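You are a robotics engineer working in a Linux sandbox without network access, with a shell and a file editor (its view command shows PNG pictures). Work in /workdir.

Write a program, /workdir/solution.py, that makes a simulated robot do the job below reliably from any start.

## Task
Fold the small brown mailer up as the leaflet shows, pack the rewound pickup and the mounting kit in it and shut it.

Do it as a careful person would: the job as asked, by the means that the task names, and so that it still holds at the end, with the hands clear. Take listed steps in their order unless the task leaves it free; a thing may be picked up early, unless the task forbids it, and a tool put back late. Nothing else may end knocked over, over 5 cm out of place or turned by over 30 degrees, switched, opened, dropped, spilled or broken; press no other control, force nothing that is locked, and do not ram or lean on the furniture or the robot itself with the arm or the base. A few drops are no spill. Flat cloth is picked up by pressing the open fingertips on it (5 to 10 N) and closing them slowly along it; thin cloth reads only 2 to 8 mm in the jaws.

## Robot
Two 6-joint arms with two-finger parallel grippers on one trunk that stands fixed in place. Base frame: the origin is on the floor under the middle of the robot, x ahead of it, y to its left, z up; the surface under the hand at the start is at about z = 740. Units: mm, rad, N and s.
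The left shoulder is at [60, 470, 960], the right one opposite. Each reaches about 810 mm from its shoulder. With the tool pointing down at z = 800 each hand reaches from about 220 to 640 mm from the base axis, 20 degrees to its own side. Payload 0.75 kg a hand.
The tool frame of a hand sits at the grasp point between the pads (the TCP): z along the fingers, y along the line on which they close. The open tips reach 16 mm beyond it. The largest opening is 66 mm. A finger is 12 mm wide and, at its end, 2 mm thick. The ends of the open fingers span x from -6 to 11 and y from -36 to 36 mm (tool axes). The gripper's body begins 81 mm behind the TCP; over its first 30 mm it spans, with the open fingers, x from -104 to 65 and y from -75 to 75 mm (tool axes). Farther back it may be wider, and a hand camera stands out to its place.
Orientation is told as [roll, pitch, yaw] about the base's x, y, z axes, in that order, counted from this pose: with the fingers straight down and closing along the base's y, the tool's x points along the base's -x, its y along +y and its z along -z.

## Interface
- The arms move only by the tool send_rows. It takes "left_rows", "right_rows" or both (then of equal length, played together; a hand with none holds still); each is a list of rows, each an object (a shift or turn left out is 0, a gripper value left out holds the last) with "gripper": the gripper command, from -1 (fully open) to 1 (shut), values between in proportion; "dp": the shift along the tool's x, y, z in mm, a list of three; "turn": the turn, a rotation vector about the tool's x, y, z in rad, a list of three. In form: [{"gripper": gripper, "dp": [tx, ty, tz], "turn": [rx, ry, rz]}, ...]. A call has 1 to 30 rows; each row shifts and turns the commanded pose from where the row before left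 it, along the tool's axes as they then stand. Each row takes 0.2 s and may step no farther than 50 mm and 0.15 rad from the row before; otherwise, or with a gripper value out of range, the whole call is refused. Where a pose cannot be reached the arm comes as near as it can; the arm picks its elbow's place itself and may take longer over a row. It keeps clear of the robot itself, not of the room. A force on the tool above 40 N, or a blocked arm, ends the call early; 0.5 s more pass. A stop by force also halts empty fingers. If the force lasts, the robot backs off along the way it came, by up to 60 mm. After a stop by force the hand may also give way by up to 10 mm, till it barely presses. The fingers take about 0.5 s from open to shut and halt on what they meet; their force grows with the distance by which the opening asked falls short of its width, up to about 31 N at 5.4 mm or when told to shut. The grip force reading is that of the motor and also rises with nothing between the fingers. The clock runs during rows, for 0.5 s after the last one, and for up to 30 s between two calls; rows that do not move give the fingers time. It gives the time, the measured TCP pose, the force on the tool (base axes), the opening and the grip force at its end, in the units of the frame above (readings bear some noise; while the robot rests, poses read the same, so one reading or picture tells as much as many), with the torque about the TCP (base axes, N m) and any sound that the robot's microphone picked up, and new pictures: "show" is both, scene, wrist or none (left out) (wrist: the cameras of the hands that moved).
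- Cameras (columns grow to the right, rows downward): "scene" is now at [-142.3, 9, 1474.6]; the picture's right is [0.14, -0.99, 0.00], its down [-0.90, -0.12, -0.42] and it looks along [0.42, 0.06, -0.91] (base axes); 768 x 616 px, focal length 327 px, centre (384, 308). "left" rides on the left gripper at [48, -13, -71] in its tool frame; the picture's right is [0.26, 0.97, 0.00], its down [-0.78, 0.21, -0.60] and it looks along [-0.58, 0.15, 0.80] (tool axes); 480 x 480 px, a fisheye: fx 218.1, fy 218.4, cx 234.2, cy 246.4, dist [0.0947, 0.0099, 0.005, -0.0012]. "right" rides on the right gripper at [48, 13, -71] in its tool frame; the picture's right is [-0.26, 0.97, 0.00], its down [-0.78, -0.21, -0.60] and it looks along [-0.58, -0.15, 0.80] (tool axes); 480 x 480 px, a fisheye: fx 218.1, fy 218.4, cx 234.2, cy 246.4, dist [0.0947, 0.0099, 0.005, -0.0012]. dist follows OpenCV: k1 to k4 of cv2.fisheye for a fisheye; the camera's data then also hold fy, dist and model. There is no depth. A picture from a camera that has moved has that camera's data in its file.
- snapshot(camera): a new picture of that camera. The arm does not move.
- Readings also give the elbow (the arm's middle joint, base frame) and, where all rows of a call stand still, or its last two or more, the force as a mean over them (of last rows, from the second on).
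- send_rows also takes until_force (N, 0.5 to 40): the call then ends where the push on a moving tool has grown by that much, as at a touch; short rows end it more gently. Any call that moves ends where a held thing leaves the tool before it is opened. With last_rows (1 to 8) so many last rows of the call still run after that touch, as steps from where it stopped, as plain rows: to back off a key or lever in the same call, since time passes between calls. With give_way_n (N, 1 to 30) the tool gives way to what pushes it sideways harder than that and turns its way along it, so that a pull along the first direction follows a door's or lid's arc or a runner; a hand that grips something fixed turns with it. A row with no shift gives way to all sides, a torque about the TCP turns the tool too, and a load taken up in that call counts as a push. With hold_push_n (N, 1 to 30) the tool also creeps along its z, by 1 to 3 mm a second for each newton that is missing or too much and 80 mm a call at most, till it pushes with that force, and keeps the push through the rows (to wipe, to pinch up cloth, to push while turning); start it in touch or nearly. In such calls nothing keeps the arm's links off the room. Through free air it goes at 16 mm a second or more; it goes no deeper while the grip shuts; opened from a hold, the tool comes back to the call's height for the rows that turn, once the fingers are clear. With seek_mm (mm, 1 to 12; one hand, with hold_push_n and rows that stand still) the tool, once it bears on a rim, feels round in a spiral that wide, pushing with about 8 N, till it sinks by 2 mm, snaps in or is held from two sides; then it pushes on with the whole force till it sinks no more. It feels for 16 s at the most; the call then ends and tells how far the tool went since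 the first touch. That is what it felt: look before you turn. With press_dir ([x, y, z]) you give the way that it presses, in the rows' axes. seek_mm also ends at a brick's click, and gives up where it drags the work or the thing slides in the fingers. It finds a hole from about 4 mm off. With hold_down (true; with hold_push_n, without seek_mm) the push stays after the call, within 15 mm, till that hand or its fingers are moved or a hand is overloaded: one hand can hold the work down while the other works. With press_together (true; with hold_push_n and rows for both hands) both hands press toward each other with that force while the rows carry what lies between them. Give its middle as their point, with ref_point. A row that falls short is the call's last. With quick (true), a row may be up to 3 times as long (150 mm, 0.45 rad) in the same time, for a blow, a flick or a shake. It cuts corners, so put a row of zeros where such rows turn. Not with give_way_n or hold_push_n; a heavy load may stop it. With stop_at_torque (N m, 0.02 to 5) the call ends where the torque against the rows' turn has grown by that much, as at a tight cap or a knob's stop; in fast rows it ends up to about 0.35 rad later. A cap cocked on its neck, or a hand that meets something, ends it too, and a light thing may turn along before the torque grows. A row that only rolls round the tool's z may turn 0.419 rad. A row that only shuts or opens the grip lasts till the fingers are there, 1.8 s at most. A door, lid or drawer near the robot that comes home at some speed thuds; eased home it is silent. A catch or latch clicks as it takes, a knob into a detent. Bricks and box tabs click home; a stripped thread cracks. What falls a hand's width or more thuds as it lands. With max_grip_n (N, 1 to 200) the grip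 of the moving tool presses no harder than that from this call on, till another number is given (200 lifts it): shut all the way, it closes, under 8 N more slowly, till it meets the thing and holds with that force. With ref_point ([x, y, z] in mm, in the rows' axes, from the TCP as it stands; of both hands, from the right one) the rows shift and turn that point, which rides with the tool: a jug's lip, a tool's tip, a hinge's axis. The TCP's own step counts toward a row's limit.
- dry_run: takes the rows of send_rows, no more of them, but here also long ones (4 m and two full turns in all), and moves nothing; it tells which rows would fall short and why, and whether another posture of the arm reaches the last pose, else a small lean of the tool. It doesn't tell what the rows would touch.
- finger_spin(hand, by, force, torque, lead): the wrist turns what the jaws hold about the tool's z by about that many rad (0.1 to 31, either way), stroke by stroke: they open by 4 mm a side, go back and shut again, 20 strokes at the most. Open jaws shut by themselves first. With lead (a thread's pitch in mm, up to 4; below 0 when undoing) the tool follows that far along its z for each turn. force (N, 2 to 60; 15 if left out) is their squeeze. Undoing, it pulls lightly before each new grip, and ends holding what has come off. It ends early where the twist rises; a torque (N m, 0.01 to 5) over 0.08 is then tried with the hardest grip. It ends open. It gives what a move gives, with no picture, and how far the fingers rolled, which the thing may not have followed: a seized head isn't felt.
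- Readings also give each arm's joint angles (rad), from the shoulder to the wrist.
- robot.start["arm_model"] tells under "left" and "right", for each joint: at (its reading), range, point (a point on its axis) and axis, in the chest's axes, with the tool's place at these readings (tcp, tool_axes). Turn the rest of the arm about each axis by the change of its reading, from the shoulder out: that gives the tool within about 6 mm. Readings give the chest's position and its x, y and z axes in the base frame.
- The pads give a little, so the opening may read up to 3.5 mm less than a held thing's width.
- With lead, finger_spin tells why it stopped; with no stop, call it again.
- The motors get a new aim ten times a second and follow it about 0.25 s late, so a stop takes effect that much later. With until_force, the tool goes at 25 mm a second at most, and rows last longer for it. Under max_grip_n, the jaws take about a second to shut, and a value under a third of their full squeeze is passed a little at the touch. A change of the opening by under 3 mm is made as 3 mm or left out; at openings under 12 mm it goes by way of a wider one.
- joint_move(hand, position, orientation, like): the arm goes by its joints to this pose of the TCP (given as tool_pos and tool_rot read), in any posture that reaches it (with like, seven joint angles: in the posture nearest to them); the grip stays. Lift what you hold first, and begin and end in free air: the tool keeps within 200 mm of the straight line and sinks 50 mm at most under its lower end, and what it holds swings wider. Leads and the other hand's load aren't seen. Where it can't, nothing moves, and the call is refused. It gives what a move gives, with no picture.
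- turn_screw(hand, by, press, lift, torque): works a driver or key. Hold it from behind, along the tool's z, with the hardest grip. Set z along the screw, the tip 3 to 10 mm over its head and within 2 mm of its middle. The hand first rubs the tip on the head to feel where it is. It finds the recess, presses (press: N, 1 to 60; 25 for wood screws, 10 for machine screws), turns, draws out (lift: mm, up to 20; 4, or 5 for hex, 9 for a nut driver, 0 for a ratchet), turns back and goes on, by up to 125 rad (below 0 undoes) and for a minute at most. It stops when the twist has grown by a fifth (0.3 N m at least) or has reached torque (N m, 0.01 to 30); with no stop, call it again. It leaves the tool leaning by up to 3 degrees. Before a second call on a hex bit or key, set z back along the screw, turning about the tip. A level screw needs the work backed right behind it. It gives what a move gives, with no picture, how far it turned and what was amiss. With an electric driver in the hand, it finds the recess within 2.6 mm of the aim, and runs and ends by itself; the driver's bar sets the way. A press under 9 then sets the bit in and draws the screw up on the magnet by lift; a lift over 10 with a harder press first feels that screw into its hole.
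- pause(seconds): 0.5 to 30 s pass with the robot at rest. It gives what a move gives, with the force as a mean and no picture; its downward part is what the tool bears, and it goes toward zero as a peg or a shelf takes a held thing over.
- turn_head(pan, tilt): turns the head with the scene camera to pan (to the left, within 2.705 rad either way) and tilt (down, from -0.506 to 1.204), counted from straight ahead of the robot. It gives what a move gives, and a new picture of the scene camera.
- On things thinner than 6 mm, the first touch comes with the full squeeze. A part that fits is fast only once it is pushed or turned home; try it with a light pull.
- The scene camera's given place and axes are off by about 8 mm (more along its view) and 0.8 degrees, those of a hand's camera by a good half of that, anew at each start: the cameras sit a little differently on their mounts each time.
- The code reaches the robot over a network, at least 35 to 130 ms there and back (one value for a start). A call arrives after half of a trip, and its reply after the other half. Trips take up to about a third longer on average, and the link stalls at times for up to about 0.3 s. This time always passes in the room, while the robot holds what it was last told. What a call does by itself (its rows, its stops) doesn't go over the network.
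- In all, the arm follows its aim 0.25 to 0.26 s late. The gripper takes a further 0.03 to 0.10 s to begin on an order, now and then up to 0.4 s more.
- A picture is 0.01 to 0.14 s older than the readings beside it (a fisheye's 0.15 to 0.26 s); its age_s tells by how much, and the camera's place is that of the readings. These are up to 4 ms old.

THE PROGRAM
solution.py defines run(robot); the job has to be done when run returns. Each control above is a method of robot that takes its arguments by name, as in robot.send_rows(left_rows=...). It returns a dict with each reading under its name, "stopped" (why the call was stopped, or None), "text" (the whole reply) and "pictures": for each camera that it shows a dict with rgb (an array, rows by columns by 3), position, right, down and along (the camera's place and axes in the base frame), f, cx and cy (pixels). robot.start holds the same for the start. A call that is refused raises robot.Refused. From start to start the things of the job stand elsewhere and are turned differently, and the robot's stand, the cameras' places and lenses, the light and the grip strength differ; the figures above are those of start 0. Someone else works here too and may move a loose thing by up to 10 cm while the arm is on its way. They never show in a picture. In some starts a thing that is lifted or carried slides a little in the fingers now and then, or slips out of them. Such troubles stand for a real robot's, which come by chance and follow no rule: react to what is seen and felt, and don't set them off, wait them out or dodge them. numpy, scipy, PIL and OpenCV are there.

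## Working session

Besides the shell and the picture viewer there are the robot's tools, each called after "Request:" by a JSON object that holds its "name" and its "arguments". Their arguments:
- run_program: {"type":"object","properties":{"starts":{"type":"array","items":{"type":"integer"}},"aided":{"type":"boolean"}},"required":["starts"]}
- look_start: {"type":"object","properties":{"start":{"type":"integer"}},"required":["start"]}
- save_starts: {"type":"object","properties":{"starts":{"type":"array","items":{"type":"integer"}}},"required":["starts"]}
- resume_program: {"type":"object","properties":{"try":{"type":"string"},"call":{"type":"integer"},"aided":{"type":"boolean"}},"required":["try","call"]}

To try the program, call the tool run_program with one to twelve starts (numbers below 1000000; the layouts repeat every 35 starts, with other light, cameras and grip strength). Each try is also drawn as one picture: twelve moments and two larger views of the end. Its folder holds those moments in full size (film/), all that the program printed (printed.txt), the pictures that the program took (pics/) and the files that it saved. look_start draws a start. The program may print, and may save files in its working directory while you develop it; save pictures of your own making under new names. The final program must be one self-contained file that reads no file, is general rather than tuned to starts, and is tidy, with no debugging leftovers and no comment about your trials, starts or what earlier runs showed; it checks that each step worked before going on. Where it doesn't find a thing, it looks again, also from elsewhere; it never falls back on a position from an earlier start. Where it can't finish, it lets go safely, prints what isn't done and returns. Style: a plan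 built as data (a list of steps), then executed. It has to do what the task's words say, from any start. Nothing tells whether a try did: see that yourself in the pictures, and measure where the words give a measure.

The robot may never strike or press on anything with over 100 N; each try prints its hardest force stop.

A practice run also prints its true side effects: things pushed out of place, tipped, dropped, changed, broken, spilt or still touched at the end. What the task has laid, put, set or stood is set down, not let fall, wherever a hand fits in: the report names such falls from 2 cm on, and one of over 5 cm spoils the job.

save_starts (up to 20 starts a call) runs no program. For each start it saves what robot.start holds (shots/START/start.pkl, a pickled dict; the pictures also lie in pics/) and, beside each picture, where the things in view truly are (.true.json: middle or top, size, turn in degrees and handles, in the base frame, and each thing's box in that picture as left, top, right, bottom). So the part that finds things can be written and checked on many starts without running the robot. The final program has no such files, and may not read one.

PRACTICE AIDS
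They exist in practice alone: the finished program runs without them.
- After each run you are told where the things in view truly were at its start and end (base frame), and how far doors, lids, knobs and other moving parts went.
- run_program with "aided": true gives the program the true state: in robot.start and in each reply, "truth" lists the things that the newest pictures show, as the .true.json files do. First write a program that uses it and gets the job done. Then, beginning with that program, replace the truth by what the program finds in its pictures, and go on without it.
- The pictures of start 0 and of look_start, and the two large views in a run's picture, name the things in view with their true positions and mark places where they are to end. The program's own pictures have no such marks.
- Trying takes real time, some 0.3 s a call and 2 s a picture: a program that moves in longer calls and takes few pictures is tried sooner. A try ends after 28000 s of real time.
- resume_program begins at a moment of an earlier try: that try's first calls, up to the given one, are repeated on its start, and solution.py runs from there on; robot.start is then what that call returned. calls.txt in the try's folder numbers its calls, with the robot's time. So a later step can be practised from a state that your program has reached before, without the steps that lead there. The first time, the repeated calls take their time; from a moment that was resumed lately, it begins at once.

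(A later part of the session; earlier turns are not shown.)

```bash
cd /workdir && cat f/plan.py && cat f/arm.py
```

```text
PLAN = [
    ("find the mailer and the board", survey),
    ("measure the left arm", calibrate, "left"),
    ("measure the right arm", calibrate, "right"),
    ("slide the board aside", set_board_aside),
    ("bring the blank between the hands", centre_blank),
    ("measure the right arm over the blank", calibrate, "right"),
    ("measure the left arm over the blank", calibrate, "left"),
    ("bend up the back wall's ear", lift_ear, "back"),
    ("raise the back wall", raise_wall, "back"),
    ("push the blank ahead", push_ahead),
    ("bend up the front wall's ear", lift_ear, "front"),
    ("raise the front wall", raise_wall, "front"),
    ("fold in the left front ear", fold_ear, "left", "front"),
    ("fold in the left back ear", fold_ear, "left", "back"),
    ("square the back wall", square_wall, "back"),
    ("square the front wall", square_wall, "front"),
    ("bend up the left side", lift_side, "left"),
    ("roll and lock the left side", roll_side, "left"),
    ("fold in the right front ear", fold_ear, "right", "front"),
    ("fold in the right back ear", fold_ear, "right", "back"),
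    ("bend up the right side", lift_side, "right"),
    ("roll and lock the right side", roll_side, "right"),
    ("fold in the right wing", fold_wing, "right", 385),
    ("pack the mounting kit", pack, "kit", -21),
    ("pack the pickup", pack, "pickup", 27),
    ("fold in the left wing", fold_wing, "left", 365),
    ("bend the tuck flap", fold_tuck, 365),
    ("shut the lid", shut_lid),
    ("make room for the board", clear_boards_place),
    ("slide the board back", put_board_back),
    ("take the hands away", stand_clear),
]


def stand_down(job):
    """Frees both hands, the working one first, and takes them up from the table."""
    for hand in sorted(SIDE, key=lambda hand: hand in job.holds):
        arm = job.arms[hand]
        try:
            if hand in job.holds:
                let_go(job, hand)
            elif apply(arm.now(), TIP)[2] < TABLE + 100 or arm.opening < 5:
                job.relax(hand)
                job.play({}, {hand: jaws(min(max(arm.opening + 8, 18), 66))}, rest=1, max_grip_n=200)
                job.follow(hand, [drawn_back(moved(arm.goal, EZ * 15), 75)], step=15)
            job.sync(hand)
        except Exception:
            continue


def carry_out(job, skill, details):
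    """Tries a step up to three times; gives what went wrong, or None."""
    for job.attempt in range(3):
        try:
            return skill(job, *details)
        except Exception as setback:
            trouble = str(setback)
            stand_down(job)
    return trouble


def run(robot):
    job = Job(robot)
    for number, (_, skill, *details) in enumerate(PLAN):
        trouble = carry_out(job, skill, details)
        if trouble:
            print("Gave up: %s. Not done: %s." % (trouble, "; ".join(step[0] for step in PLAN[number:])))
            return
    print("The mailer is folded, packed and shut.")


LAG = vec(0.003, 0.0095, 0.0075, 0.002, 0.0035, 0.002)
LAG_BY_LOAD = vec(0.0, 0.00125, 0.0, 0.0, 0.0, 0.0)
SAG = vec(0.0, 0.0029, 0.002, 0.009, 0.007, 0.0)
SAG_KEPT = 0.8
STIFF = vec(130.0, 185.0, 400.0, 90.0, 110.0, 20.0)
EASY_LOW = vec(-2.9, -1.7, 0.35, -2.9, 0.2, -2.99)
PLATE_FRONT, PLATE_TOP = 170.0, 833.0
TIP = vec(2.9, 0.0, 16.0)


def weight_torque(hand, q):
    T, axes, points = chain(hand, q)
    links = ((0.8, (points[1] + points[2]) / 2, 2), (0.9, (points[2] + points[3]) / 2, 3),
             (0.9, points[3] + T[:3, 2] * 90, 5))
    torque = np.zeros(6)
    for mass, at, n in links:
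        lever = at - points[:n]
        torque[:n] += mass * 9.81e-3 * (axes[:n, 1] * lever[:, 0] - axes[:n, 0] * lever[:, 1])
    return torque


def aim(z, x):
    """Axes of a tool that points along z, with its x as near to x as can be."""
    z = unit(z)
    x = unit(np.asarray(x, float) - z * np.dot(x, z))
    return np.column_stack([x, np.cross(z, x), z])


def at(R, point, tip=TIP):
    return pose(R, np.asarray(point, float) - R @ tip)


def blend(A, B, t):
    w = rotvec(A[:3, :3].T @ B[:3, :3])
    return pose(A[:3, :3] @ rot(w, t), A[:3, 3] + (B[:3, 3] - A[:3, 3]) * t)


def gap(A, B):
    return np.linalg.norm(A[:3, 3] - B[:3, 3]), np.linalg.norm(rotvec(A[:3, :3].T @ B[:3, :3]))


def line(A, B, step, turn=0.1):
    d, a = gap(A, B)
    n = max(1, math.ceil(max(d / step, a / turn)))
    return [blend(A, B, (i + 1) / n) for i in range(n)]


class Arm:
    """One arm: what its readings truly mean, and which commands bring it where it is wanted."""

    def __init__(self, hand, start):
        self.hand = hand
        self.offset = np.zeros(6)
        self.shift = np.zeros(3)
        self.read(start)
        self.command = read_pose(start, hand)
        self.mount = inv(self.command) @ View(start["pictures"][hand]).T
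        self.goal = self.now()
        self.grip = -1.0

    def read(self, reply):
        self.q = ik(self.hand, read_pose(reply, self.hand), read_joints(reply, self.hand))
        self.opening = reply[self.hand + "_opening"]
        self.force = vec(*reply[self.hand + "_contact_force"])

    def correct(self, offset, shift):
        q = self.joints(self.goal)
        self.offset, self.shift = offset, shift
        self.goal = self.true_pose(q)

    def true_pose(self, q):
        return moved(fk(self.hand, q + self.offset), self.shift)

    def now(self):
        return self.true_pose(self.q)

    def joints(self, T):
        q = ik(self.hand, moved(T, -self.shift)) - self.offset
        q[5] = wrap(q[5])
        return q

    def can_take(self, T, margin=25.0):
        """Whether the arm reaches a pose at ease, with the gripper clear of the robot's base plate."""
        q = self.joints(T)
        if gap(self.true_pose(q), T)[0] > 1 or np.any(q < EASY_LOW) or np.any(q > HIGH - 0.06):
            return False
        corners = apply(T, hull_corners(self.hand))
        return np.maximum(corners[:, 0] - PLATE_FRONT, corners[:, 2] - PLATE_TOP).min() > margin

    def lag(self, q):
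        return LAG + LAG_BY_LOAD * np.abs(weight_torque(self.hand, q))

    def strain(self):
        """How far each joint lies short of its command, the weight's part aside."""
        return wrap(ik(self.hand, self.command) - self.q) + SAG * weight_torque(self.hand, self.q)

    def commands(self, path, push=None, lead=1.0):
        """Commanded poses along a path: each joint is led by its friction, and by a wanted push."""
        before, out = self.q, []
        side = np.clip(self.strain() / self.lag(self.q), -1, 1)
        for T in path:
            q = self.joints(T)
            side = np.clip(side + (q - before) / (LAG * 0.15), -1, 1)
            c = q + self.lag(q) * side * lead - SAG * weight_torque(self.hand, q)
            if push is not None:
                c += jacobian(self.hand, q)[:3].T @ push * 1e-3 / STIFF
            out.append(fk(self.hand, np.clip(c, LOW + 0.005, HIGH - 0.005)))
            before = q
        return out


class Setback(Exception):
    """A step didn't go as it should."""


def need(condition, complaint):
    if not condition:
        raise Setback(complaint)


class Rig:
    def __init__(self, robot):
        self.robot = robot
        self.reply = robot.start
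        self.arms = {hand: Arm(hand, robot.start) for hand in SIDE}
        self.clicks = 0

    def take(self, reply):
        self.reply = reply
        self.clicks += sum(row.count("click") for row in reply["text"].splitlines() if row.startswith("heard"))
        for arm in self.arms.values():
            arm.read(reply)

    def wait(self, seconds):
        self.take(self.robot.pause(seconds=seconds))

    def sync(self, hand, T=None):
        """A move by the joints, after which the commanded pose is known."""
        arm = self.arms[hand]
        q = arm.q if T is None else arm.joints(T)
        C = fk(hand, q)
        R = C[:3, :3] @ np.diag([-1.0, 1.0, -1.0])
        angles = [math.atan2(R[2, 1], R[2, 2]), -math.asin(R[2, 0]), math.atan2(R[1, 0], R[0, 0])]
        like = np.insert(q * np.where([1, 0, 0, 1, 0, 1], -SIDE[hand], 1), 2, 0.0)
        arm.command, arm.goal = C, arm.true_pose(q)
        self.take(self.robot.joint_move(hand=hand, position=C[:3, 3].tolist(), orientation=angles,
                                        like=like.tolist()))

    def play(self, commands, grips=None, rest=0, ramp=False, **options):
        """Sends each hand through its commanded poses, together."""
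        grips = grips or {}
        hands = list(dict.fromkeys([*commands, *grips]))
        poses = {h: [self.arms[h].command] for h in hands}
        for i in range(max([len(c) for c in commands.values()] + [1])):
            ends = {h: commands[h][min(i, len(commands[h]) - 1)] if h in commands else poses[h][-1] for h in hands}
            parts = max(len(line(poses[h][-1], ends[h], 49.0, 0.147)) for h in hands)
            for h in hands:
                poses[h] += [blend(poses[h][-1], ends[h], (k + 1) / parts) for k in range(parts)]
        moving = len(poses[hands[0]]) - 1
        ramps = {h: np.linspace(self.arms[h].grip if ramp else g, g, moving + 1)[1:] for h, g in grips.items()}
        for h in hands:
            poses[h] += [poses[h][-1]] * rest
        for first in range(0, moving + rest, 30):
            rows = {}
            for h in hands:
                part = poses[h][first:first + 31]
                steps = [inv(A) @ B for A, B in zip(part, part[1:])]
                rows[h + "_rows"] = [{"dp": D[:3, 3].tolist(), "turn": rotvec(D[:3, :3]).tolist()} for D in steps]
                for row, grip in zip(rows[h + "_rows"], ramps.get(h, [])[first:]):
                    self.arms[h].grip = row["gripper"] = float(grip)
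                self.arms[h].command = part[-1]
            self.take(self.robot.send_rows(**rows, **options))
            if self.reply["stopped"]:
                done = first + self.recover(hands)
                for h in grips:
                    self.arms[h].grip = ramps[h][min(done, moving) - 1]
                return self.play({h: poses[h][done + 1:] or poses[h][-1:] for h in hands}, grips, 0, ramp, **options)

    def recover(self, hands):
        """After a stop, gives the row to go on from: card that leaves the fingers is no cause for breaking off."""
        stop, idle = self.reply["stopped"], {h: [arm.command] for h, arm in self.arms.items() if h not in hands}
        for hand, arm in self.arms.items():
            if hand in hands or "measured" in stop:
                arm.command = fk(hand, arm.q - SAG_KEPT * SAG * weight_torque(hand, arm.q))
        row = re.search(r"row (\d+).*left the tool", stop)
        if row is None:
            for arm in self.arms.values():
                arm.goal = arm.now()
            raise Setback("a move was stopped: " + stop)
        if idle:
            self.play(idle)
        return max(int(row[1]), 1)

    def trace(self, paths, push=None, grips=None, **options):
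        """Sends each hand along its path of true tool poses."""
        for hand, path in paths.items():
            self.arms[hand].goal = path[-1]
        self.play({h: self.arms[h].commands(path, push) for h, path in paths.items()}, grips, **options)

    def follow(self, hand, poses, step=12.0, push=None, grip=None, **options):
        """Straight lines through true tool poses."""
        path = [self.arms[hand].goal]
        for T in poses:
            path += line(path[-1], T, step)
        self.trace({hand: path[1:]}, push, None if grip is None else {hand: grip}, **options)

    def travel(self, hand, T, grip=None):
        """Through free air, joint by joint."""
        arm = self.arms[hand]
        a, b = arm.q, arm.joints(T)
        n = max(len(line(arm.now(), T, 42.0, 0.135)), math.ceil(abs(b[5] - a[5]) / 0.135))
        path = [arm.true_pose(a + (b - a) * (i + 1) / n) for i in range(n - 1)] + [T]
        self.trace({hand: path}, None, None if grip is None else {hand: grip})
        if np.abs(arm.strain()).max() > 0.06:
            self.wait(0.5)
            if np.abs(arm.strain()).max() > 0.05:
                self.sync(hand)
                self.follow(hand, [T])

    def relax(self, hand, push=None):
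        """Commands the place where the arm stands, so that it presses with the given push only."""
        arm = self.arms[hand]
        arm.goal = arm.now()
        self.play({hand: arm.commands([arm.goal], push, lead=0.0)})

    def settle(self, hand, within=1.2, tries=3):
        """Takes out what is left between the tool and its goal."""
        arm = self.arms[hand]
        for _ in range(tries):
            if np.linalg.norm(apply(arm.now(), TIP) - apply(arm.goal, TIP)) < within:
                return
            miss = arm.joints(arm.goal) - arm.q
            strain, lag = arm.strain(), arm.lag(arm.q)
            turning = (miss * strain < 0.3 * lag * np.abs(miss)) & (np.abs(miss) > 0.0015)
            step = miss + np.where(turning, np.sign(miss) * lag * 0.9 - strain, 0)
            self.play({hand: [fk(hand, ik(hand, arm.command) + step)]})


def jaws(opening):
    return 1.0 - opening / 33.0
```

```bash
cd /workdir && sed -n 335,480p f/skills.py && cat f/job.py && cat f/dev.py
```

```text
        job.play({}, {hand: jaws(13)}, rest=1)
        job.follow(hand, [drawn_back(moved(arm.goal, EZ * up), back) for up, back in ((15, 15), (20, 100))], step=15)
    elif hold in THINGS:
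        if holding(job, hold):
            job.follow(hand, [moved(arm.goal, EZ * (TABLE + 105 - arm.goal[2, 3]))], step=15)
            job.travel(hand, moved(job.fetched_from, EZ * 80))
            job.follow(hand, [job.fetched_from], step=8)
        release(job, hold)
    elif hold == "back wall":
        job.follow(hand, backstop_path(job, hand)[-2::-1], step=15)
    elif hold:
        job.follow(hand, [drawn_back(moved(arm.goal, EZ * 10), back) for back in (0, far)], step=20)


def scoop(job, hand, panel, edge, radius, x, top=75.0):
    """The outer finger presses on a flat flap's cut edge and takes it up along its arc by friction."""
    arm, grip, press = job.arms[hand], 42, 11 + job.attempt
    P = lambda p, opening=grip: put(job, hand, vec(*edge, 0) + p, lean(4), x, OUT, opening)
    outward = lambda t: OUT * cos(t) + UP * sin(t)
    arc = lambda t, less: outward(t) * (radius - less) - OUT * radius
    job.travel(hand, P(UP * 25 + OUT * 5, 66), grip=-1)
    job.look(hand)
    job.follow(hand, [P(UP * height + OUT * 5, 66) for height in (10, -2)], step=4)
    job.relax(hand, -EZ * 4)
    job.play({}, {hand: jaws(grip)}, rest=1)
    ground = apply(arm.now(), TIP)[2] - apply(P(vec(0, 0, 0)), TIP)[2]
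    job.follow(hand, [P(arc(0, press) + UP * min(ground - 1, 2))], step=6)
    job.expect(panel, 15, 12)
    lifted = angle = 0.0
    while angle < top:
        lifted += min(3 + lifted / 6, 10)
        angle = math.degrees(lifted / radius)
        job.follow(hand, [P(arc(angle, np.interp(angle, [20, 70], [press, press / 2])))], step=4)
        if angle < 30 and (arm.now()[:3, 3] - arm.goal[:3, 3]) @ own(job, hand, outward(angle)) < 2.5:
            break
    job.follow(hand, [P(arc(angle, -12)), P(arc(angle, -12) + UP * 15)], step=8)
    job.expect(panel, max(0.45 * (angle - 11), 0), 14)
    inspect(job, hand, x)


def lift_ear(job, wall):
    """Bends up the left ear of a wall, so that the jaws get round it."""
    ear, s = "left %s ear" % wall, 1 if wall == "back" else -1
    if job.attempt:
        job.look()
    station(job, flat=wall == "back")
    for _ in range(5):
        if job.fold(ear) > 20 or job.fold(wall) > 15:
            return
        ready(job, "left", -BACK)
        hold_down(job, "base, " + wall)
        scoop(job, "left", ear, (126, 76 * s), 46, -BACK)
    raise Setback("the ear didn't come up")


def raise_wall(job, wall):
    """Takes a wall by its ear and folds it far over, so that it stands when it springs back."""
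    hand, ear, s = "left", "left %s ear" % wall, 1 if wall == "back" else -1

    def P(angle, deep=11):
        along, out = vec(0, s * cos(angle), sin(angle)), -lean(47)
        across = unit(out - along * (along @ out))
        return put(job, hand, vec(80, s * 51.5, 1.5) + across * 35 + along * 27 - out * deep, -out, along)

    if job.attempt:
        inspect(job, hand, -BACK, shift=8)
    if job.fold(wall) > 62:
        return
    if job.attempt:
        lift_ear(job, wall)
    hold_down(job, "flap")
    start = max(job.fold(wall), 0)
    job.travel(hand, moved(P(start, -35), EZ * 10), grip=jaws(26 + start / 3))
    job.follow(hand, [P(start, -22), P(start)], step=8)
    job.play({}, {hand: 1}, rest=3)
    for name, angle, spread in ((wall, 45, 20), (ear, 15, 14), ("right %s ear" % wall, 0, 8)):
        job.expect(name, angle, spread)
    job.follow(hand, [P(angle) for angle in np.arange(start + 5, 179, 7.5)], step=6)
    job.wait(SET_TIME)
    job.follow(hand, [P(angle) for angle in np.linspace(170, 88, 7)], step=6)
    job.play({}, {hand: jaws(30)}, rest=1)
    job.follow(hand, [P(88, -60)], step=20)
    job.expect(wall, 60, 28)
    inspect(job, hand, -BACK, shift=6)
    need(job.fold(wall) > 62, "the wall didn't stay up")


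def steady(job, hand):
    """The other hand holds the mailer for work on this hand's side."""
    if hand == "right":
        let_go(job, "right")
        hold_front(job, "left", station_x(job, False))
    elif "right" not in job.holds:
        job.look()
        station(job)
        ready(job, "left", BACK - OUT)
        hold_down(job, "flap")


def fold_ear(job, hand, wall):
    """Sweeps a standing wall's ear in, well past square."""
    s, ear = 1 if wall == "back" else -1, "%s %s ear" % (hand, wall)
    facing = "%s %s ear" % (hand, "front" if wall == "back" else "back")

    def P(angle):
        t = job.fold(wall) + np.interp(angle, [10, 50, 110, 140], [0, 5, 5, -2])
        up, inward = vec(0, s * cos(t), sin(t)), vec(0, -s * sin(t), cos(t))
        along, behind = OUT * cos(angle) + inward * sin(angle), OUT * sin(angle) - inward * cos(angle)
        point = vec(80, s * 51.5, 1.5) + up * 13 + along * 35 + behind * (2.5 + 4.5 * abs(cos(angle)))
        return put(job, hand, point, lean(45, -np.interp(angle, [30, 130], [0, 17]) * (s > 0)), BACK)

    steady(job, hand)
    inspect(job, hand, BACK - OUT)
    for far in (146, 156, 164):
        if job.fold(ear) > 68:
            return
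        start = min(job.fold(ear), 60) - 28
        job.travel(hand, drawn_back(P(start), 50), grip=1)
        job.follow(hand, [P(start)], step=12)
        job.expect(ear, 60, 28)
        job.expect(facing, job.fold(facing), 4 + job.fold(facing) / 12)
        job.follow(hand, [P(angle) for angle in np.linspace(start, far, 14)[1:]], step=8)
        job.wait(SET_TIME)
        job.follow(hand, [drawn_back(P(far), 120)], step=12)
        inspect(job, hand, BACK - OUT)
    need(job.fold(ear) > 60, "the ear didn't stay in")


def square_wall(job, wall):
    """Nudges a wall that has sprung back until it stands nearly upright."""
    hand = "left"

    def P(angle, off):
        if wall == "front":
            return put(job, hand, (66, -51.5 - 42 * cos(angle) - off, 42), lean(45, -5), BACK)
        return put(job, hand, (104, 51.5 + 112 * cos(angle) + off, 112), lean(45), BACK)

    steady(job, hand)
    for far in (95, 99, 104) if wall == "back" else (98, 104, 111):
        start = job.fold(wall)
        if start > 84.5:
            return
        job.travel(hand, drawn_back(P(start, 23), 50), grip=1)
        job.follow(hand, [P(start, 23), P(far, 7)], step=8)
        job.expect(wall, 85, 6)
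        job.wait(3)


def rounded(length, width, height, radius):
    """Points around the top of a block with rounded corners, and their outward normals."""
    turn = np.linspace(0, 2 * math.pi, 64, endpoint=False) + 0.05
    half = vec(length, width) / 2
    ray = np.c_[np.cos(turn), np.sin(turn)]
    ray *= half / np.abs(ray).max(1, keepdims=True)
    core = np.clip(ray, radius - half, half - radius)
    normal = (ray - core) / np.linalg.norm(ray - core, axis=1, keepdims=True)
    return np.c_[core + normal * radius, np.full(64, height)], np.c_[normal, np.zeros(64)]


def blue_cue(inside, outside):
    return np.tanh((outside[..., 1] - inside[..., 1]) / 0.5) * (inside[..., 2] < 0.25) * (outside[..., 2] > 0.3)


def cream_cue(inside, outside):
    paler = outside[..., 1] - inside[..., 1] + 0.7 * np.minimum(inside[..., 0] - outside[..., 0], 0.5)
    return np.tanh(paler / 0.4) * (inside[..., 1] > -0.08) * (inside[..., 0] > 4.3) * (outside[..., 1] > -0.1)


Thing = namedtuple("Thing", "length width height corner side cue enough grip_height grip_force")
THINGS = {
    "board": Thing(120, 160, 8, 2, 4, card_cue, 0.45, None, None),
    "kit": Thing(56, 40, 16, 2, 8, blue_cue, 0.2, 2.0, 9),
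    "pickup": Thing(70, 18, 17, 8, 0, cream_cue, 0.5, 4.5, 16),
}


class Job(Rig):
    """The robot with what it knows of the table."""

    def __init__(self, robot):
        Rig.__init__(self, robot)
        self.tracker = Tracker(self.arms)
        self.holds = {}
        self.places = {}
        self.packed = set()
        self.fetched_from = None
        self.attempt = 0
        self.board_home = None
        self.clutter = np.zeros((0, 2))

    @property
    def box(self):
        return self.tracker.box

    def fold(self, name):
        return self.tracker.fold(name)

    def expect(self, name, angle, spread):
        self.tracker.expect(name, angle, spread)

    def shoot(self, *cameras):
        self.wait(0.6)
        return [Shot(name, self.robot.snapshot(camera=name)["pictures"][name], self.arms) for name in cameras]

    def look(self, *hands, shift=3.0, guesses=({},)):
        """Brings the mailer's place and folds up to date; gives how far it had moved."""
        tracker, before, shots = self.tracker, self.box, self.shoot("scene", *hands)
        tracker.loosen(shift)
        guess = tracker.state()
        share = tracker.update(shots, 1 + int(shift // 4), guesses)
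        if share < 0.6:
            near = tracker.state()
            tracker.restore(guess)
            tracker.hunt(shots[0], guess[0][PLACE], 130, 0.7)
            wide = tracker.update(shots, 4, guesses)
            if wide < share + 0.05:
                tracker.restore(near)
            share = max(share, wide)
        if share < 0.4:
            tracker.restore(guess)
            raise Setback("the mailer doesn't look as it should")
        distance, turn = gap(before, self.box)
        return distance + turn * 100

    def spot(self, shot, name, centre, reach, turn=math.pi / 2, floor=0.0):
        """The best place for a thing in a shot, and how well it fits there."""
        thing = THINGS[name]
        points, normals = rounded(thing.length, thing.width, floor + thing.height, thing.corner)
        C = self.tracker.camera(shot)
        coarse = min(thing.width / 4, 8.0) * (1 if np.max(reach) > 40 else 0.6)
        return search(shot, C, points, normals, thing.cue, centre, reach, turn, coarse, thing.side)

    def note_clutter(self, shot):
        """Keeps the places on the far part of the table where something other than wood or card shows."""
        cells = lattice((620, -100), (140, 400), (5, 5))
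        points = np.c_[cells, np.full(len(cells), TABLE)]
        tones = shot.sample(shot.project(points[None], self.tracker.camera(shot)))[0]
        wood = np.median(tones[cells[:, 0] < 520], axis=0)
        white = (tones[:, 2] < 0.55 * wood[2]) & (tones[:, 0] > wood[0] + 0.15)
        off_board = np.linalg.norm(cells - self.places["board"][:2], axis=1) > 115
        self.clutter = cells[(white | (tones[:, 1] > wood[1] + 0.25)) & off_board]

    def room_ahead(self, y, half_width):
        ahead = np.sort(self.clutter[np.abs(self.clutter[:, 1] - y) < half_width, 0])
        return ahead[10] - 3 if len(ahead) > 10 else 760.0


import pickle, base64, sys, traceback


def short(n):
    return ''.join(w[0] for w in n.split()) if ' ' in n else n


def tname(n):
    return n.replace('small brown mailer', '').replace(' wall', '').replace(' lid', ' ' if 'wing' in n else ' lid').replace(' flap', '').strip().replace('  ', ' ')


def true_box(truth):
    t = truth['']
    piv = {'front': (0, -51.5), 'back': (0, 51.5), 'left outer': (-83.2, 0), 'right outer': (83.2, 0)}
    A, B = [(0, 0)], [t['centre'][:2]]
    yaws = [math.radians(t['yaw'])]
    for n, p in piv.items():
        u = truth.get(n)
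        if u and u['call'] == t['call']:
            A.append(p), B.append(u['pivot'][:2])
            yaws.append(yaws[0] + wrap(math.atan2(u['axis'][1], u['axis'][0]) - math.atan2(PANELS[n][2][1], PANELS[n][2][0]) - yaws[0]))
    R = rot(EZ, (yaws[0] + np.mean(yaws[1:] or yaws)) / 2)
    return pose(R, [*(np.array(B) - np.array(A) @ R[:2, :2].T).mean(0), 740])


I_ = lambda v: ' '.join('%.0f' % x for x in v)
RIGFUN = ('play', 'trace', 'follow', 'travel', 'relax', 'settle', 'wait', 'take', 'sync', 'shoot', 'look', 'where', 'inspect', 'spot', 'update')


class DevJob(Job):
    def __init__(self, robot):
        if STATE and robot.start.get('time', 1) > 0:
            pictures = {h: robot.snapshot(camera=h)['pictures'][h] for h in SIDE}
            robot.start.update(robot.pause(seconds=0.5), pictures=pictures)
        Job.__init__(self, robot)
        self.log, self.out = [], open('out.txt', 'w')
        self.truth, self.calls, self.step, self.gauge, self.shown, self.moving = {}, 0, 0, np.eye(4), {}, ()
        self.see(robot.start)
        if STATE and robot.start.get('time', 1) > 0:
            d, arms, tr = min((pickle.loads(base64.b64decode(s)) for s in STATE), key=lambda s: sum(np.abs(s[1][h]['q'] - self.arms[h].q).sum() for h in SIDE))
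            self.__dict__.update(d)
            for h in SIDE:
                self.arms[h].__dict__.update(arms[h])
            self.tracker.x, self.tracker.P = tr
            self.calls += 3
        inner = self.tracker.update

        def update(shots, tries=1, guesses=({},)):
            prior = self.tracker.state()
            share = inner(shots, tries, guesses)
            self.log.append(dict(kind='update', n=self.calls, prior=prior, post=self.tracker.state(), shots=[s.n for s in shots], tries=tries, guesses=guesses, share=share, step=self.step,
                                 truth=dict(self.truth), gauge=self.gauge))
            if '' in self.truth:
                if self.step in (0, 1, 2, 5, 6) and share > .55 and gap(self.box, true_box(self.truth))[0] < 30:
                    self.gauge = self.box @ inv(true_box(self.truth))
                D = inv(self.gauge @ true_box(self.truth)) @ self.box
                sd = np.sqrt(np.diag(self.tracker.P))[FOLDS]
                bad = ['%s %.0f/%.0f~%.0f' % (short(n), self.fold(n), t['now'], sd[NAMES.index(n)]) for n, t in self.truth.items()
                       if n in NAMES and 'now' in t and t['call'] > self.calls - 4 and abs(self.fold(n) - t['now']) > 3.5]
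                self.say('L %3d %s %s share %.2f off %.1f %.1f %.1f°' % (self.calls, self.where(), ''.join(s.name[0] for s in shots), share, *D[:2, 3], math.degrees(rotvec(D[:3, :3])[2])), *bad)
            else:
                self.say('L %3d %s share %.2f' % (self.calls, self.where(), share), I_(self.tracker.x[:3] * (1, 1, 57.3)), *['%s=%.0f' % (short(n), self.fold(n)) for n in NAMES if abs(self.fold(n)) > 5])
            return share
        self.tracker.update = update

    def where(self):
        f = sys._getframe(1)
        while f.f_code.co_name in RIGFUN:
            f = f.f_back
        return '%s:%d' % (f.f_code.co_name, f.f_lineno - f.f_code.co_firstlineno)

    def state(self):
        d = {k: v for k, v in self.__dict__.items() if k not in ('robot', 'arms', 'tracker', 'log', 'out', 'reply')}
        return pickle.dumps((d, {h: a.__dict__ for h, a in self.arms.items()}, self.tracker.state()))

    def say(self, *a):
        print(*a, file=self.out, flush=True)

    def see(self, r):
        for t in r.get('truth') or []:
            self.truth[tname(t['name'])] = dict(t, call=self.calls)

    def play(self, commands, grips=None, *a, **k):
        self.moving = list(dict.fromkeys([*commands, *(grips or {})]))
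        Job.play(self, commands, grips, *a, **k)

    def take(self, reply):
        Job.take(self, reply)
        self.calls += 1
        self.see(reply)
        d = {k: v for k, v in reply.items() if k not in ('pictures', 'truth')}
        d.update(kind='move', n=self.calls, step=self.step, where=self.where(), cmd={h: a.command.copy() for h, a in self.arms.items()}, box=self.box, truth=dict(self.truth), gauge=self.gauge,
                 goal={h: a.goal.copy() for h, a in self.arms.items()}, now={h: a.now() for h, a in self.arms.items()})
        self.log.append(d)
        extra = [l[:150] for l in reply['text'].split('\n') if not l.startswith(('left', 'right', 'chest', 'head', 'truth', 'time', 'stop'))]
        if reply['stopped'] or extra:
            self.say('!!', self.calls, self.where(), (reply['stopped'] or '')[:120], extra)
        M = self.gauge @ true_box(self.truth) if '' in self.truth else self.box
        ang = {n: t['now'] for n, t in self.truth.items() if abs(t.get('now', 0) - self.shown.get(n, 0)) > 2.5}
        for h in self.moving[-1:] or ([None] if ang else []):
            self.shown.update(ang)
            s = '  %3d %s' % (self.calls, self.where())
            if h:
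                a = self.arms[h]
                s += ' %s at %s err %s F %s op %.0f' % (h[0], I_(apply(inv(M) @ a.now(), TIP)), I_(M[:3, :3].T @ (apply(a.now(), TIP) - apply(a.goal, TIP))), I_(M[:3, :3].T @ a.force), a.opening)
            self.say(s, '|', *['%s=%.0f' % (short(k), v) for k, v in sorted(ang.items())], '|', I_(M[:2, 3]), '%.0f' % math.degrees(math.atan2(M[1, 0], M[0, 0])), self.truth.get('', {}).get('tilt') or '')
        self.moving = ()

    def shoot(self, *cameras):
        self.wait(0.6)
        shots = []
        for name in cameras:
            r = self.robot.snapshot(camera=name)
            self.calls += 1
            self.see(r)
            shots.append(Shot(name, r['pictures'][name], self.arms))
            shots[-1].n = self.calls
            self.log.append(dict(kind='shot', n=self.calls, step=self.step, where=self.where(), name=name, pic=r['pictures'][name], arms={h: dict(a.__dict__) for h, a in self.arms.items()},
                                 x=self.tracker.x.copy(), truth=dict(self.truth), gauge=self.gauge))
        return shots

    def spot(self, shot, name, centre, reach, turn=math.pi / 2, floor=0.0):
        place, fit = Job.spot(self, shot, name, centre, reach, turn, floor)
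        t = self.truth.get({'kit': 'mounting kit', 'pickup': 'rewound pickup', 'board': 'order board'}[name])
        self.log.append(dict(kind='spot', n=shot.n, name=name, args=(centre, reach, turn, floor), place=place, fit=fit, step=self.step))
        self.say('S %3d %s %s %s fit %.2f at %s' % (self.calls, self.where(), name, shot.name, fit, I_(place * (1, 1, 57.3))),
                 *(['off', I_(place[:2] - apply(self.gauge, t['centre'])[:2]), '%.0f' % math.degrees(wrap(2 * (place[2] - math.radians(t['yaw']))) / 2), 'age', self.calls - t['call']] if t else []))
        return place, fit


def run(robot):
    job = DevJob(robot)
    try:
        while job.step < min(len(PLAN), STOP):
            what, skill, *details = PLAN[job.step]
            job.say('--', job.step, what, 'from call', job.calls, 't', job.reply.get('time'))
            for job.attempt in range(ATTEMPTS):
                try:
                    skill(job, *details)
                    break
                except (Setback, robot.Refused) as e:
                    job.say('XX', job.calls, str(e)[:200])
                    job.shoot('scene', 'left', 'right')
                    stand_down(job)
                    pickle.dump(job.log, open('log.pkl', 'wb'))
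            else:
                job.say('XX GAVE UP')
                return
            job.step += 1
            job.log.append(dict(kind='state', call=job.calls, state=job.state(), step=job.step))
        job.shoot('scene')
        job.say('-- END', job.calls, 't', job.reply.get('time'), *['%s %s %s' % (n[-3:], I_(apply(inv(true_box(job.truth)), job.truth[n]['centre'])), job.truth[n]['tilt']) for n in ('mounting kit', 'rewound pickup') if n in job.truth])
    except Exception:
        job.say('XX CRASH', traceback.format_exc()[-600:])
    finally:
        pickle.dump(job.log, open('log.pkl', 'wb'))
```

```bash
cd /workdir && cat t8.py rs.py sh_; diff f063/skills.py f/skills.py; cat f/body.py f/model.py
```

```text
exec(open('/workdir/fd.py').read())
r=math.radians
for run in sorted(glob.glob('/workdir/runs/%s_*'%sys.argv[1])):
    log=[d for d in pickle.load(open(run+'/log.pkl','rb')) if d['kind']=='move' and d['step'] in (17,21)]
    last=None;out=[];ph=None
    for d in log:
        h='left' if d['step']==17 else 'right'; t=d['truth']; a,b,c=[t[h+p]['now'] for p in (' outer',' top',' inner')]
        if a+b+c<262: continue
        X=83.2+59.1*math.cos(r(a))+6.7*math.cos(r(a+b))+60*math.cos(r(a+b+c)); z=1.5+59.1*math.sin(r(a))+6.7*math.sin(r(a+b))+60*math.sin(r(a+b+c))
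        s='%.1f,%.1f'%(X,z)
        if h!=ph: out.append('\n  '+h[0]); ph=h
        if s!=last or 'click' in d['text']: out.append('%s%.0f[%s]%s'%(d['where'][0],d[h+'_opening'],s,'CLICK' if 'click' in d['text'] else ''))
        last=s
    print(run[-2:],' '.join(out))
import sys,re,glob
# one line per roll_side attempt: (tip X,z : outer/top/inner) along the way
import pickle,numpy as np
exec(open('/workdir/fd.py').read())
for run in sorted(glob.glob('/workdir/runs/%s_*'%sys.argv[1])):
    log=[d for d in pickle.load(open(run+'/log.pkl','rb')) if d['kind']=='move' and d['step'] in (17,21)]
    rows=[];cur=None
    for d in log:
        h='left' if d['step']==17 else 'right'; w=d['where'].split(':')[0]
        if w not in ('crease_top','work_side','seat_side','press_side'):
            if w!='recover': cur=None
            continue
        t=d['truth']; a='%.0f/%.0f'%(t[h+' top']['now'],t[h+' inner']['now'])
        if t[h+' outer']['now']<80: a='(%s)'%a
        if cur is None: cur=[run[-2:],h[0],str(d['n'])]; rows.append(cur)
        if w!='work_side' and (len(cur)==3 or w[0]!=last): cur.append(w[0].upper()); last=w[0]
        if a!=cur[-1]: cur.append(a)
        if 'click' in d['text']: cur.append('CLICK')
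    seen=set()
    for r in rows:
        if len(sys.argv)>2 or r[1] not in seen or r[3]=='P': print(' '.join(r))
        seen.add(r[1])
#!/bin/bash
awk -v a=$2 -v b=$3 '{n=($1=="!!"||$1=="L"||$1=="XX"||$1=="S")?$2:$1} n+0>=a && n+0<=b' runs/$1*/out.txt | sed 's/; the commanded.*one//; s/work_side:2/ws/; s/stopped in row//' | cut -c1-${4:-130}
250a251,273
> def push_ahead(job):
>     """With a fingertip at each ear of the standing back wall, pushes the blank out till its front is in easy reach."""
>     def P(hand, off):
>         return put(job, hand, (100, 46 - 20 * sin(job.fold(hand + " back ear")) - off, 16), lean(45, -10), -BACK)
> 
>     if job.attempt:
>         job.look()
>     x = station_x(job, False)
>     if job.box[0, 3] > x - 12:
>         return
>     for hand in SIDE:
>         ready(job, hand, -BACK)
>     job.look(*SIDE)
>     for hand in SIDE:
>         job.travel(hand, drawn_back(P(hand, 12), 40), grip=1)
>     job.trace({hand: line(job.arms[hand].goal, P(hand, 12), 12) for hand in SIDE})
>     job.tracker.reset(PLACE, (x, job.box[1, 3], SQUARE), (5, 5, 0.03))
>     for off, back in ((0, 0), (15, 0), (15, 70)):
>         job.trace({hand: line(job.arms[hand].goal, drawn_back(P(hand, off), back), 8 + off) for hand in SIDE})
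>     job.look(*SIDE, shift=6)
>     need(job.box[0, 3] > x - 15, "the blank didn't go ahead")
> 
> 
495,501c518,530
<     X = 89.2 + 59.1 * cos(outer) + 6.7 * cos(top) + 59 * cos(inner)
<     z = max(59.1 * sin(outer) + 6.7 * sin(top) + 59 * sin(inner) - 23.5, 8)
<     job.travel(hand, P(X + 30, z + 40, 40), grip=1)
<     job.follow(hand, [P(X, z, 40)])
<     job.follow(hand, [P(185, 13, 43), P(152, 19, 47), P(141, 42, 47), P(119, 62, 47)], step=7)
<     work_side(job, hand, [(X, z, out, 0, 0) for X, z, out in ((100, 68, 50), (84, 72, 56), (76, 68, 58), (68, 62, 58), (64, 58, 58))])
<     job.relax(hand, -EZ * 14)
---
>     if outer < 30:
>         X = 89.2 + 59.1 * cos(outer) + 6.7 * cos(top) + 59 * cos(inner)
>         z = max(59.1 * sin(outer) + 6.7 * sin(top) + 59 * sin(inner) - 23.5, 8)
>         job.travel(hand, P(X + 30, z + 40, 40), grip=1)
>         job.follow(hand, [P(X, z, 40)])
>         job.follow(hand, [P(185, 13, 43), P(152, 19, 47), P(141, 42, 47), P(119, 62, 47), P(100, 68, 50)], step=7)
>         job.follow(hand, [P(84, 72, 56)], step=5)
>     else:
>         job.travel(hand, P(165, 70, 42), grip=1)
>         job.follow(hand, [P(140, 30, 42), P(105, 50, 47), P(88, 60, 54)], step=7)
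>     work_side(job, hand, [(X, z, 58, 0, 0) for X, z in ((76, 68), (68, 62), (64, 58))])
>     for inward, down in ((2, 15), (4, 27)):
>         job.relax(hand, own(job, hand, (-inward, 0, -down)))
510,516c539,549
<     work_side(job, hand, [(92, 62, 35, 0, 40), (75, 66, 35, 3, 40), (62, 68, 32, 6, 38), (57, 62, 24, 10, 32),
<                           (62, 52, 14, 14, 26), (65, 40, 8, 20, 24), (65, 25, 0, 26, 24), (66, 15, -3, 26, 22),
<                           (70, 13, -3, 26, 17), (73, 11, -3, 26, 12)])
<     if not job.clicks:
<         job.follow(hand, [P(74, 8, -3, 26, 7)], step=1, grip=jaws(7), ramp=True, rest=3)
<     job.play({}, {hand: jaws(24)}, rest=1)
<     job.follow(hand, [P(67, 14, 0, 26, 24), P(67, 80, 0, 26, 24)], step=10)
---
>     work_side(job, hand, [(92, 62, 35, 0, 40), (75, 66, 35, 3, 40), (62, 68, 32, 6, 38), (55, 62, 24, 10, 36),
>                           (53, 50, 14, 14, 36), (53, 35, 6, 20, 36), (53, 14, 0, 26, 36)])
>     for squeeze in (6, 14):
>         job.follow(hand, [P(71, 20, -3, 26, 16)], step=4, grip=jaws(16), ramp=True)
>         job.follow(hand, [P(75, 19, -3, 26, 10)], step=1, grip=1, rest=3, max_grip_n=squeeze)
>         if not job.clicks:
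>             job.follow(hand, [P(75, 9, -3, 26, 10)], step=2)
>         job.follow(hand, [P(72, 10, -3, 26, 15)], step=1, grip=jaws(15), rest=3)
>         if job.clicks:
>             break
>     job.follow(hand, [P(67, 14, 0, 26, 24), P(67, 80, 0, 26, 24)], step=10, grip=jaws(24), max_grip_n=200)
547,552c580,583
<     if side_folds(job, hand)[1] < 68:
<         crease_top(job, hand)
<     if not job.clicks:
<         seat_side(job, hand)
<     stands = job.clicks or view_side(job, hand)
<     if stands and not job.clicks:
---
>     for work in (crease_top, seat_side):
>         if not job.clicks:
>             work(job, hand)
>     if not job.clicks and view_side(job, hand):
554c585
<     need(job.clicks or stands and job.attempt == 2, "the side's tab didn't click into its slot")
---
>     need(job.clicks, "the side's tab didn't click into its slot")


def hull_boxes(hand, opening):
    """The gripper as boxes in the tool frame: (low corner, high corner)."""
    y = 13 * -SIDE[hand]
    boxes = [((-36, -75, -111), (18, 75, -81)), ((-30, -32, -215), (26, 32, -111)), ((-104, -22, -140), (-30, 22, -94)),
             ((18, y - 11, -100), (65, y + 11, -68))]
    for s in (-1, 1):
        for h0, h1 in ((0, 8), (8, 20), (20, 35), (35, 55), (55, 75), (75, 97)):
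            h = (h0 + h1) / 2
            ys = sorted((s * opening / 2, s * (opening / 2 + min(1.5 + .44 * h, 40))))
            boxes.append(((-2.6 - .13 * h, ys[0], 16 - h1), (8.4 + .2 * h, ys[1], 16 - h0)))
    return np.array(boxes, float)


def hull_corners(hand):
    return np.array([corner for box in hull_boxes(hand, 66)[:4] for corner in itertools.product(*box.T)])


def frames(M, folds):
    """Where each panel of the flat blank lies, for its creases' angles in degrees."""
    F = {}
    for (name, (parent, point, axis, _)), angle in zip(PANELS.items(), folds):
        p, R = vec(*point, CARD / 2), rot(vec(*axis, 0), math.radians(angle))
        F[name] = F[parent] @ pose(R, p - R @ p) if parent else M
    return np.array(list(F.values()))


# The blank in its own frame: origin under the base's middle, X to the right, Y toward the lid.
CARD = 3.0


def mirrored(half):
    return half + [(-x, y) for x, y in half[::-1]]


def cut_out():
    """name: (parent, point on the crease, crease axis, outline)."""
    notch = [(10 * math.cos(a), -110.3 + 10 * math.sin(a)) for a in np.radians([0, 30, 60])]
    corner = [(47 + 19 * math.cos(a), 242.5 + 19 * math.sin(a)) for a in np.radians([0, 22, 45, 68, 90])]
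    panels = {
        "base": (None, (0, 0), (1, 0), mirrored([(83.2, -51.5), (83.2, 51.5)])),
        "front": ("base", (0, -51.5), (-1, 0), mirrored(notch[::-1] + [(80, -110.3), (80, -51.5)])),
        "back": ("base", (0, 51.5), (1, 0), mirrored([(80, 51.5), (80, 110.4)])),
        "lid": ("back", (0, 110.4), (1, 0), mirrored([(72, 110.4), (72, 210.1)])),
        "tuck": ("lid", (0, 210.1), (1, 0), mirrored([(66, 210.1)] + corner)),
    }
    ear = [(80, 54.2), (122, 54.2), (126, 58), (126, 92), (102, 106.2), (80, 107.6)]
    wing = [(72, 113), (79, 113.6), (88, 118), (97, 124.5), (107, 135.5), (114, 145), (120.3, 155),
            (120.3, 185), (72, 202)]
    for side, s in (("left", -1), ("right", 1)):
        for name, parent, x, outline in (
                ("outer", "base", 83.2, [(83.2, -52.3), (141.6, -52.3), (141.6, 52.3), (83.2, 52.3)]),
                ("top", side + " outer", 142.3, [(141.6, -48.3), (149, -48.3), (149, 48.3), (141.6, 48.3)]),
                ("inner", side + " top", 149, [(149, -48.3), (205.7, -45.3), (205.7, 45.3), (149, 48.3)]),
                ("back ear", "back", 80, ear),
                ("front ear", "front", 80, [(x, -y) for x, y in ear[::-1]]),
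                ("wing", "lid", 72, wing)):
            panels[side + " " + name] = (parent, (s * x, 0), (0, -s), [(s * x, y) for x, y in outline[::s]])
    return panels


PANELS = cut_out()
```

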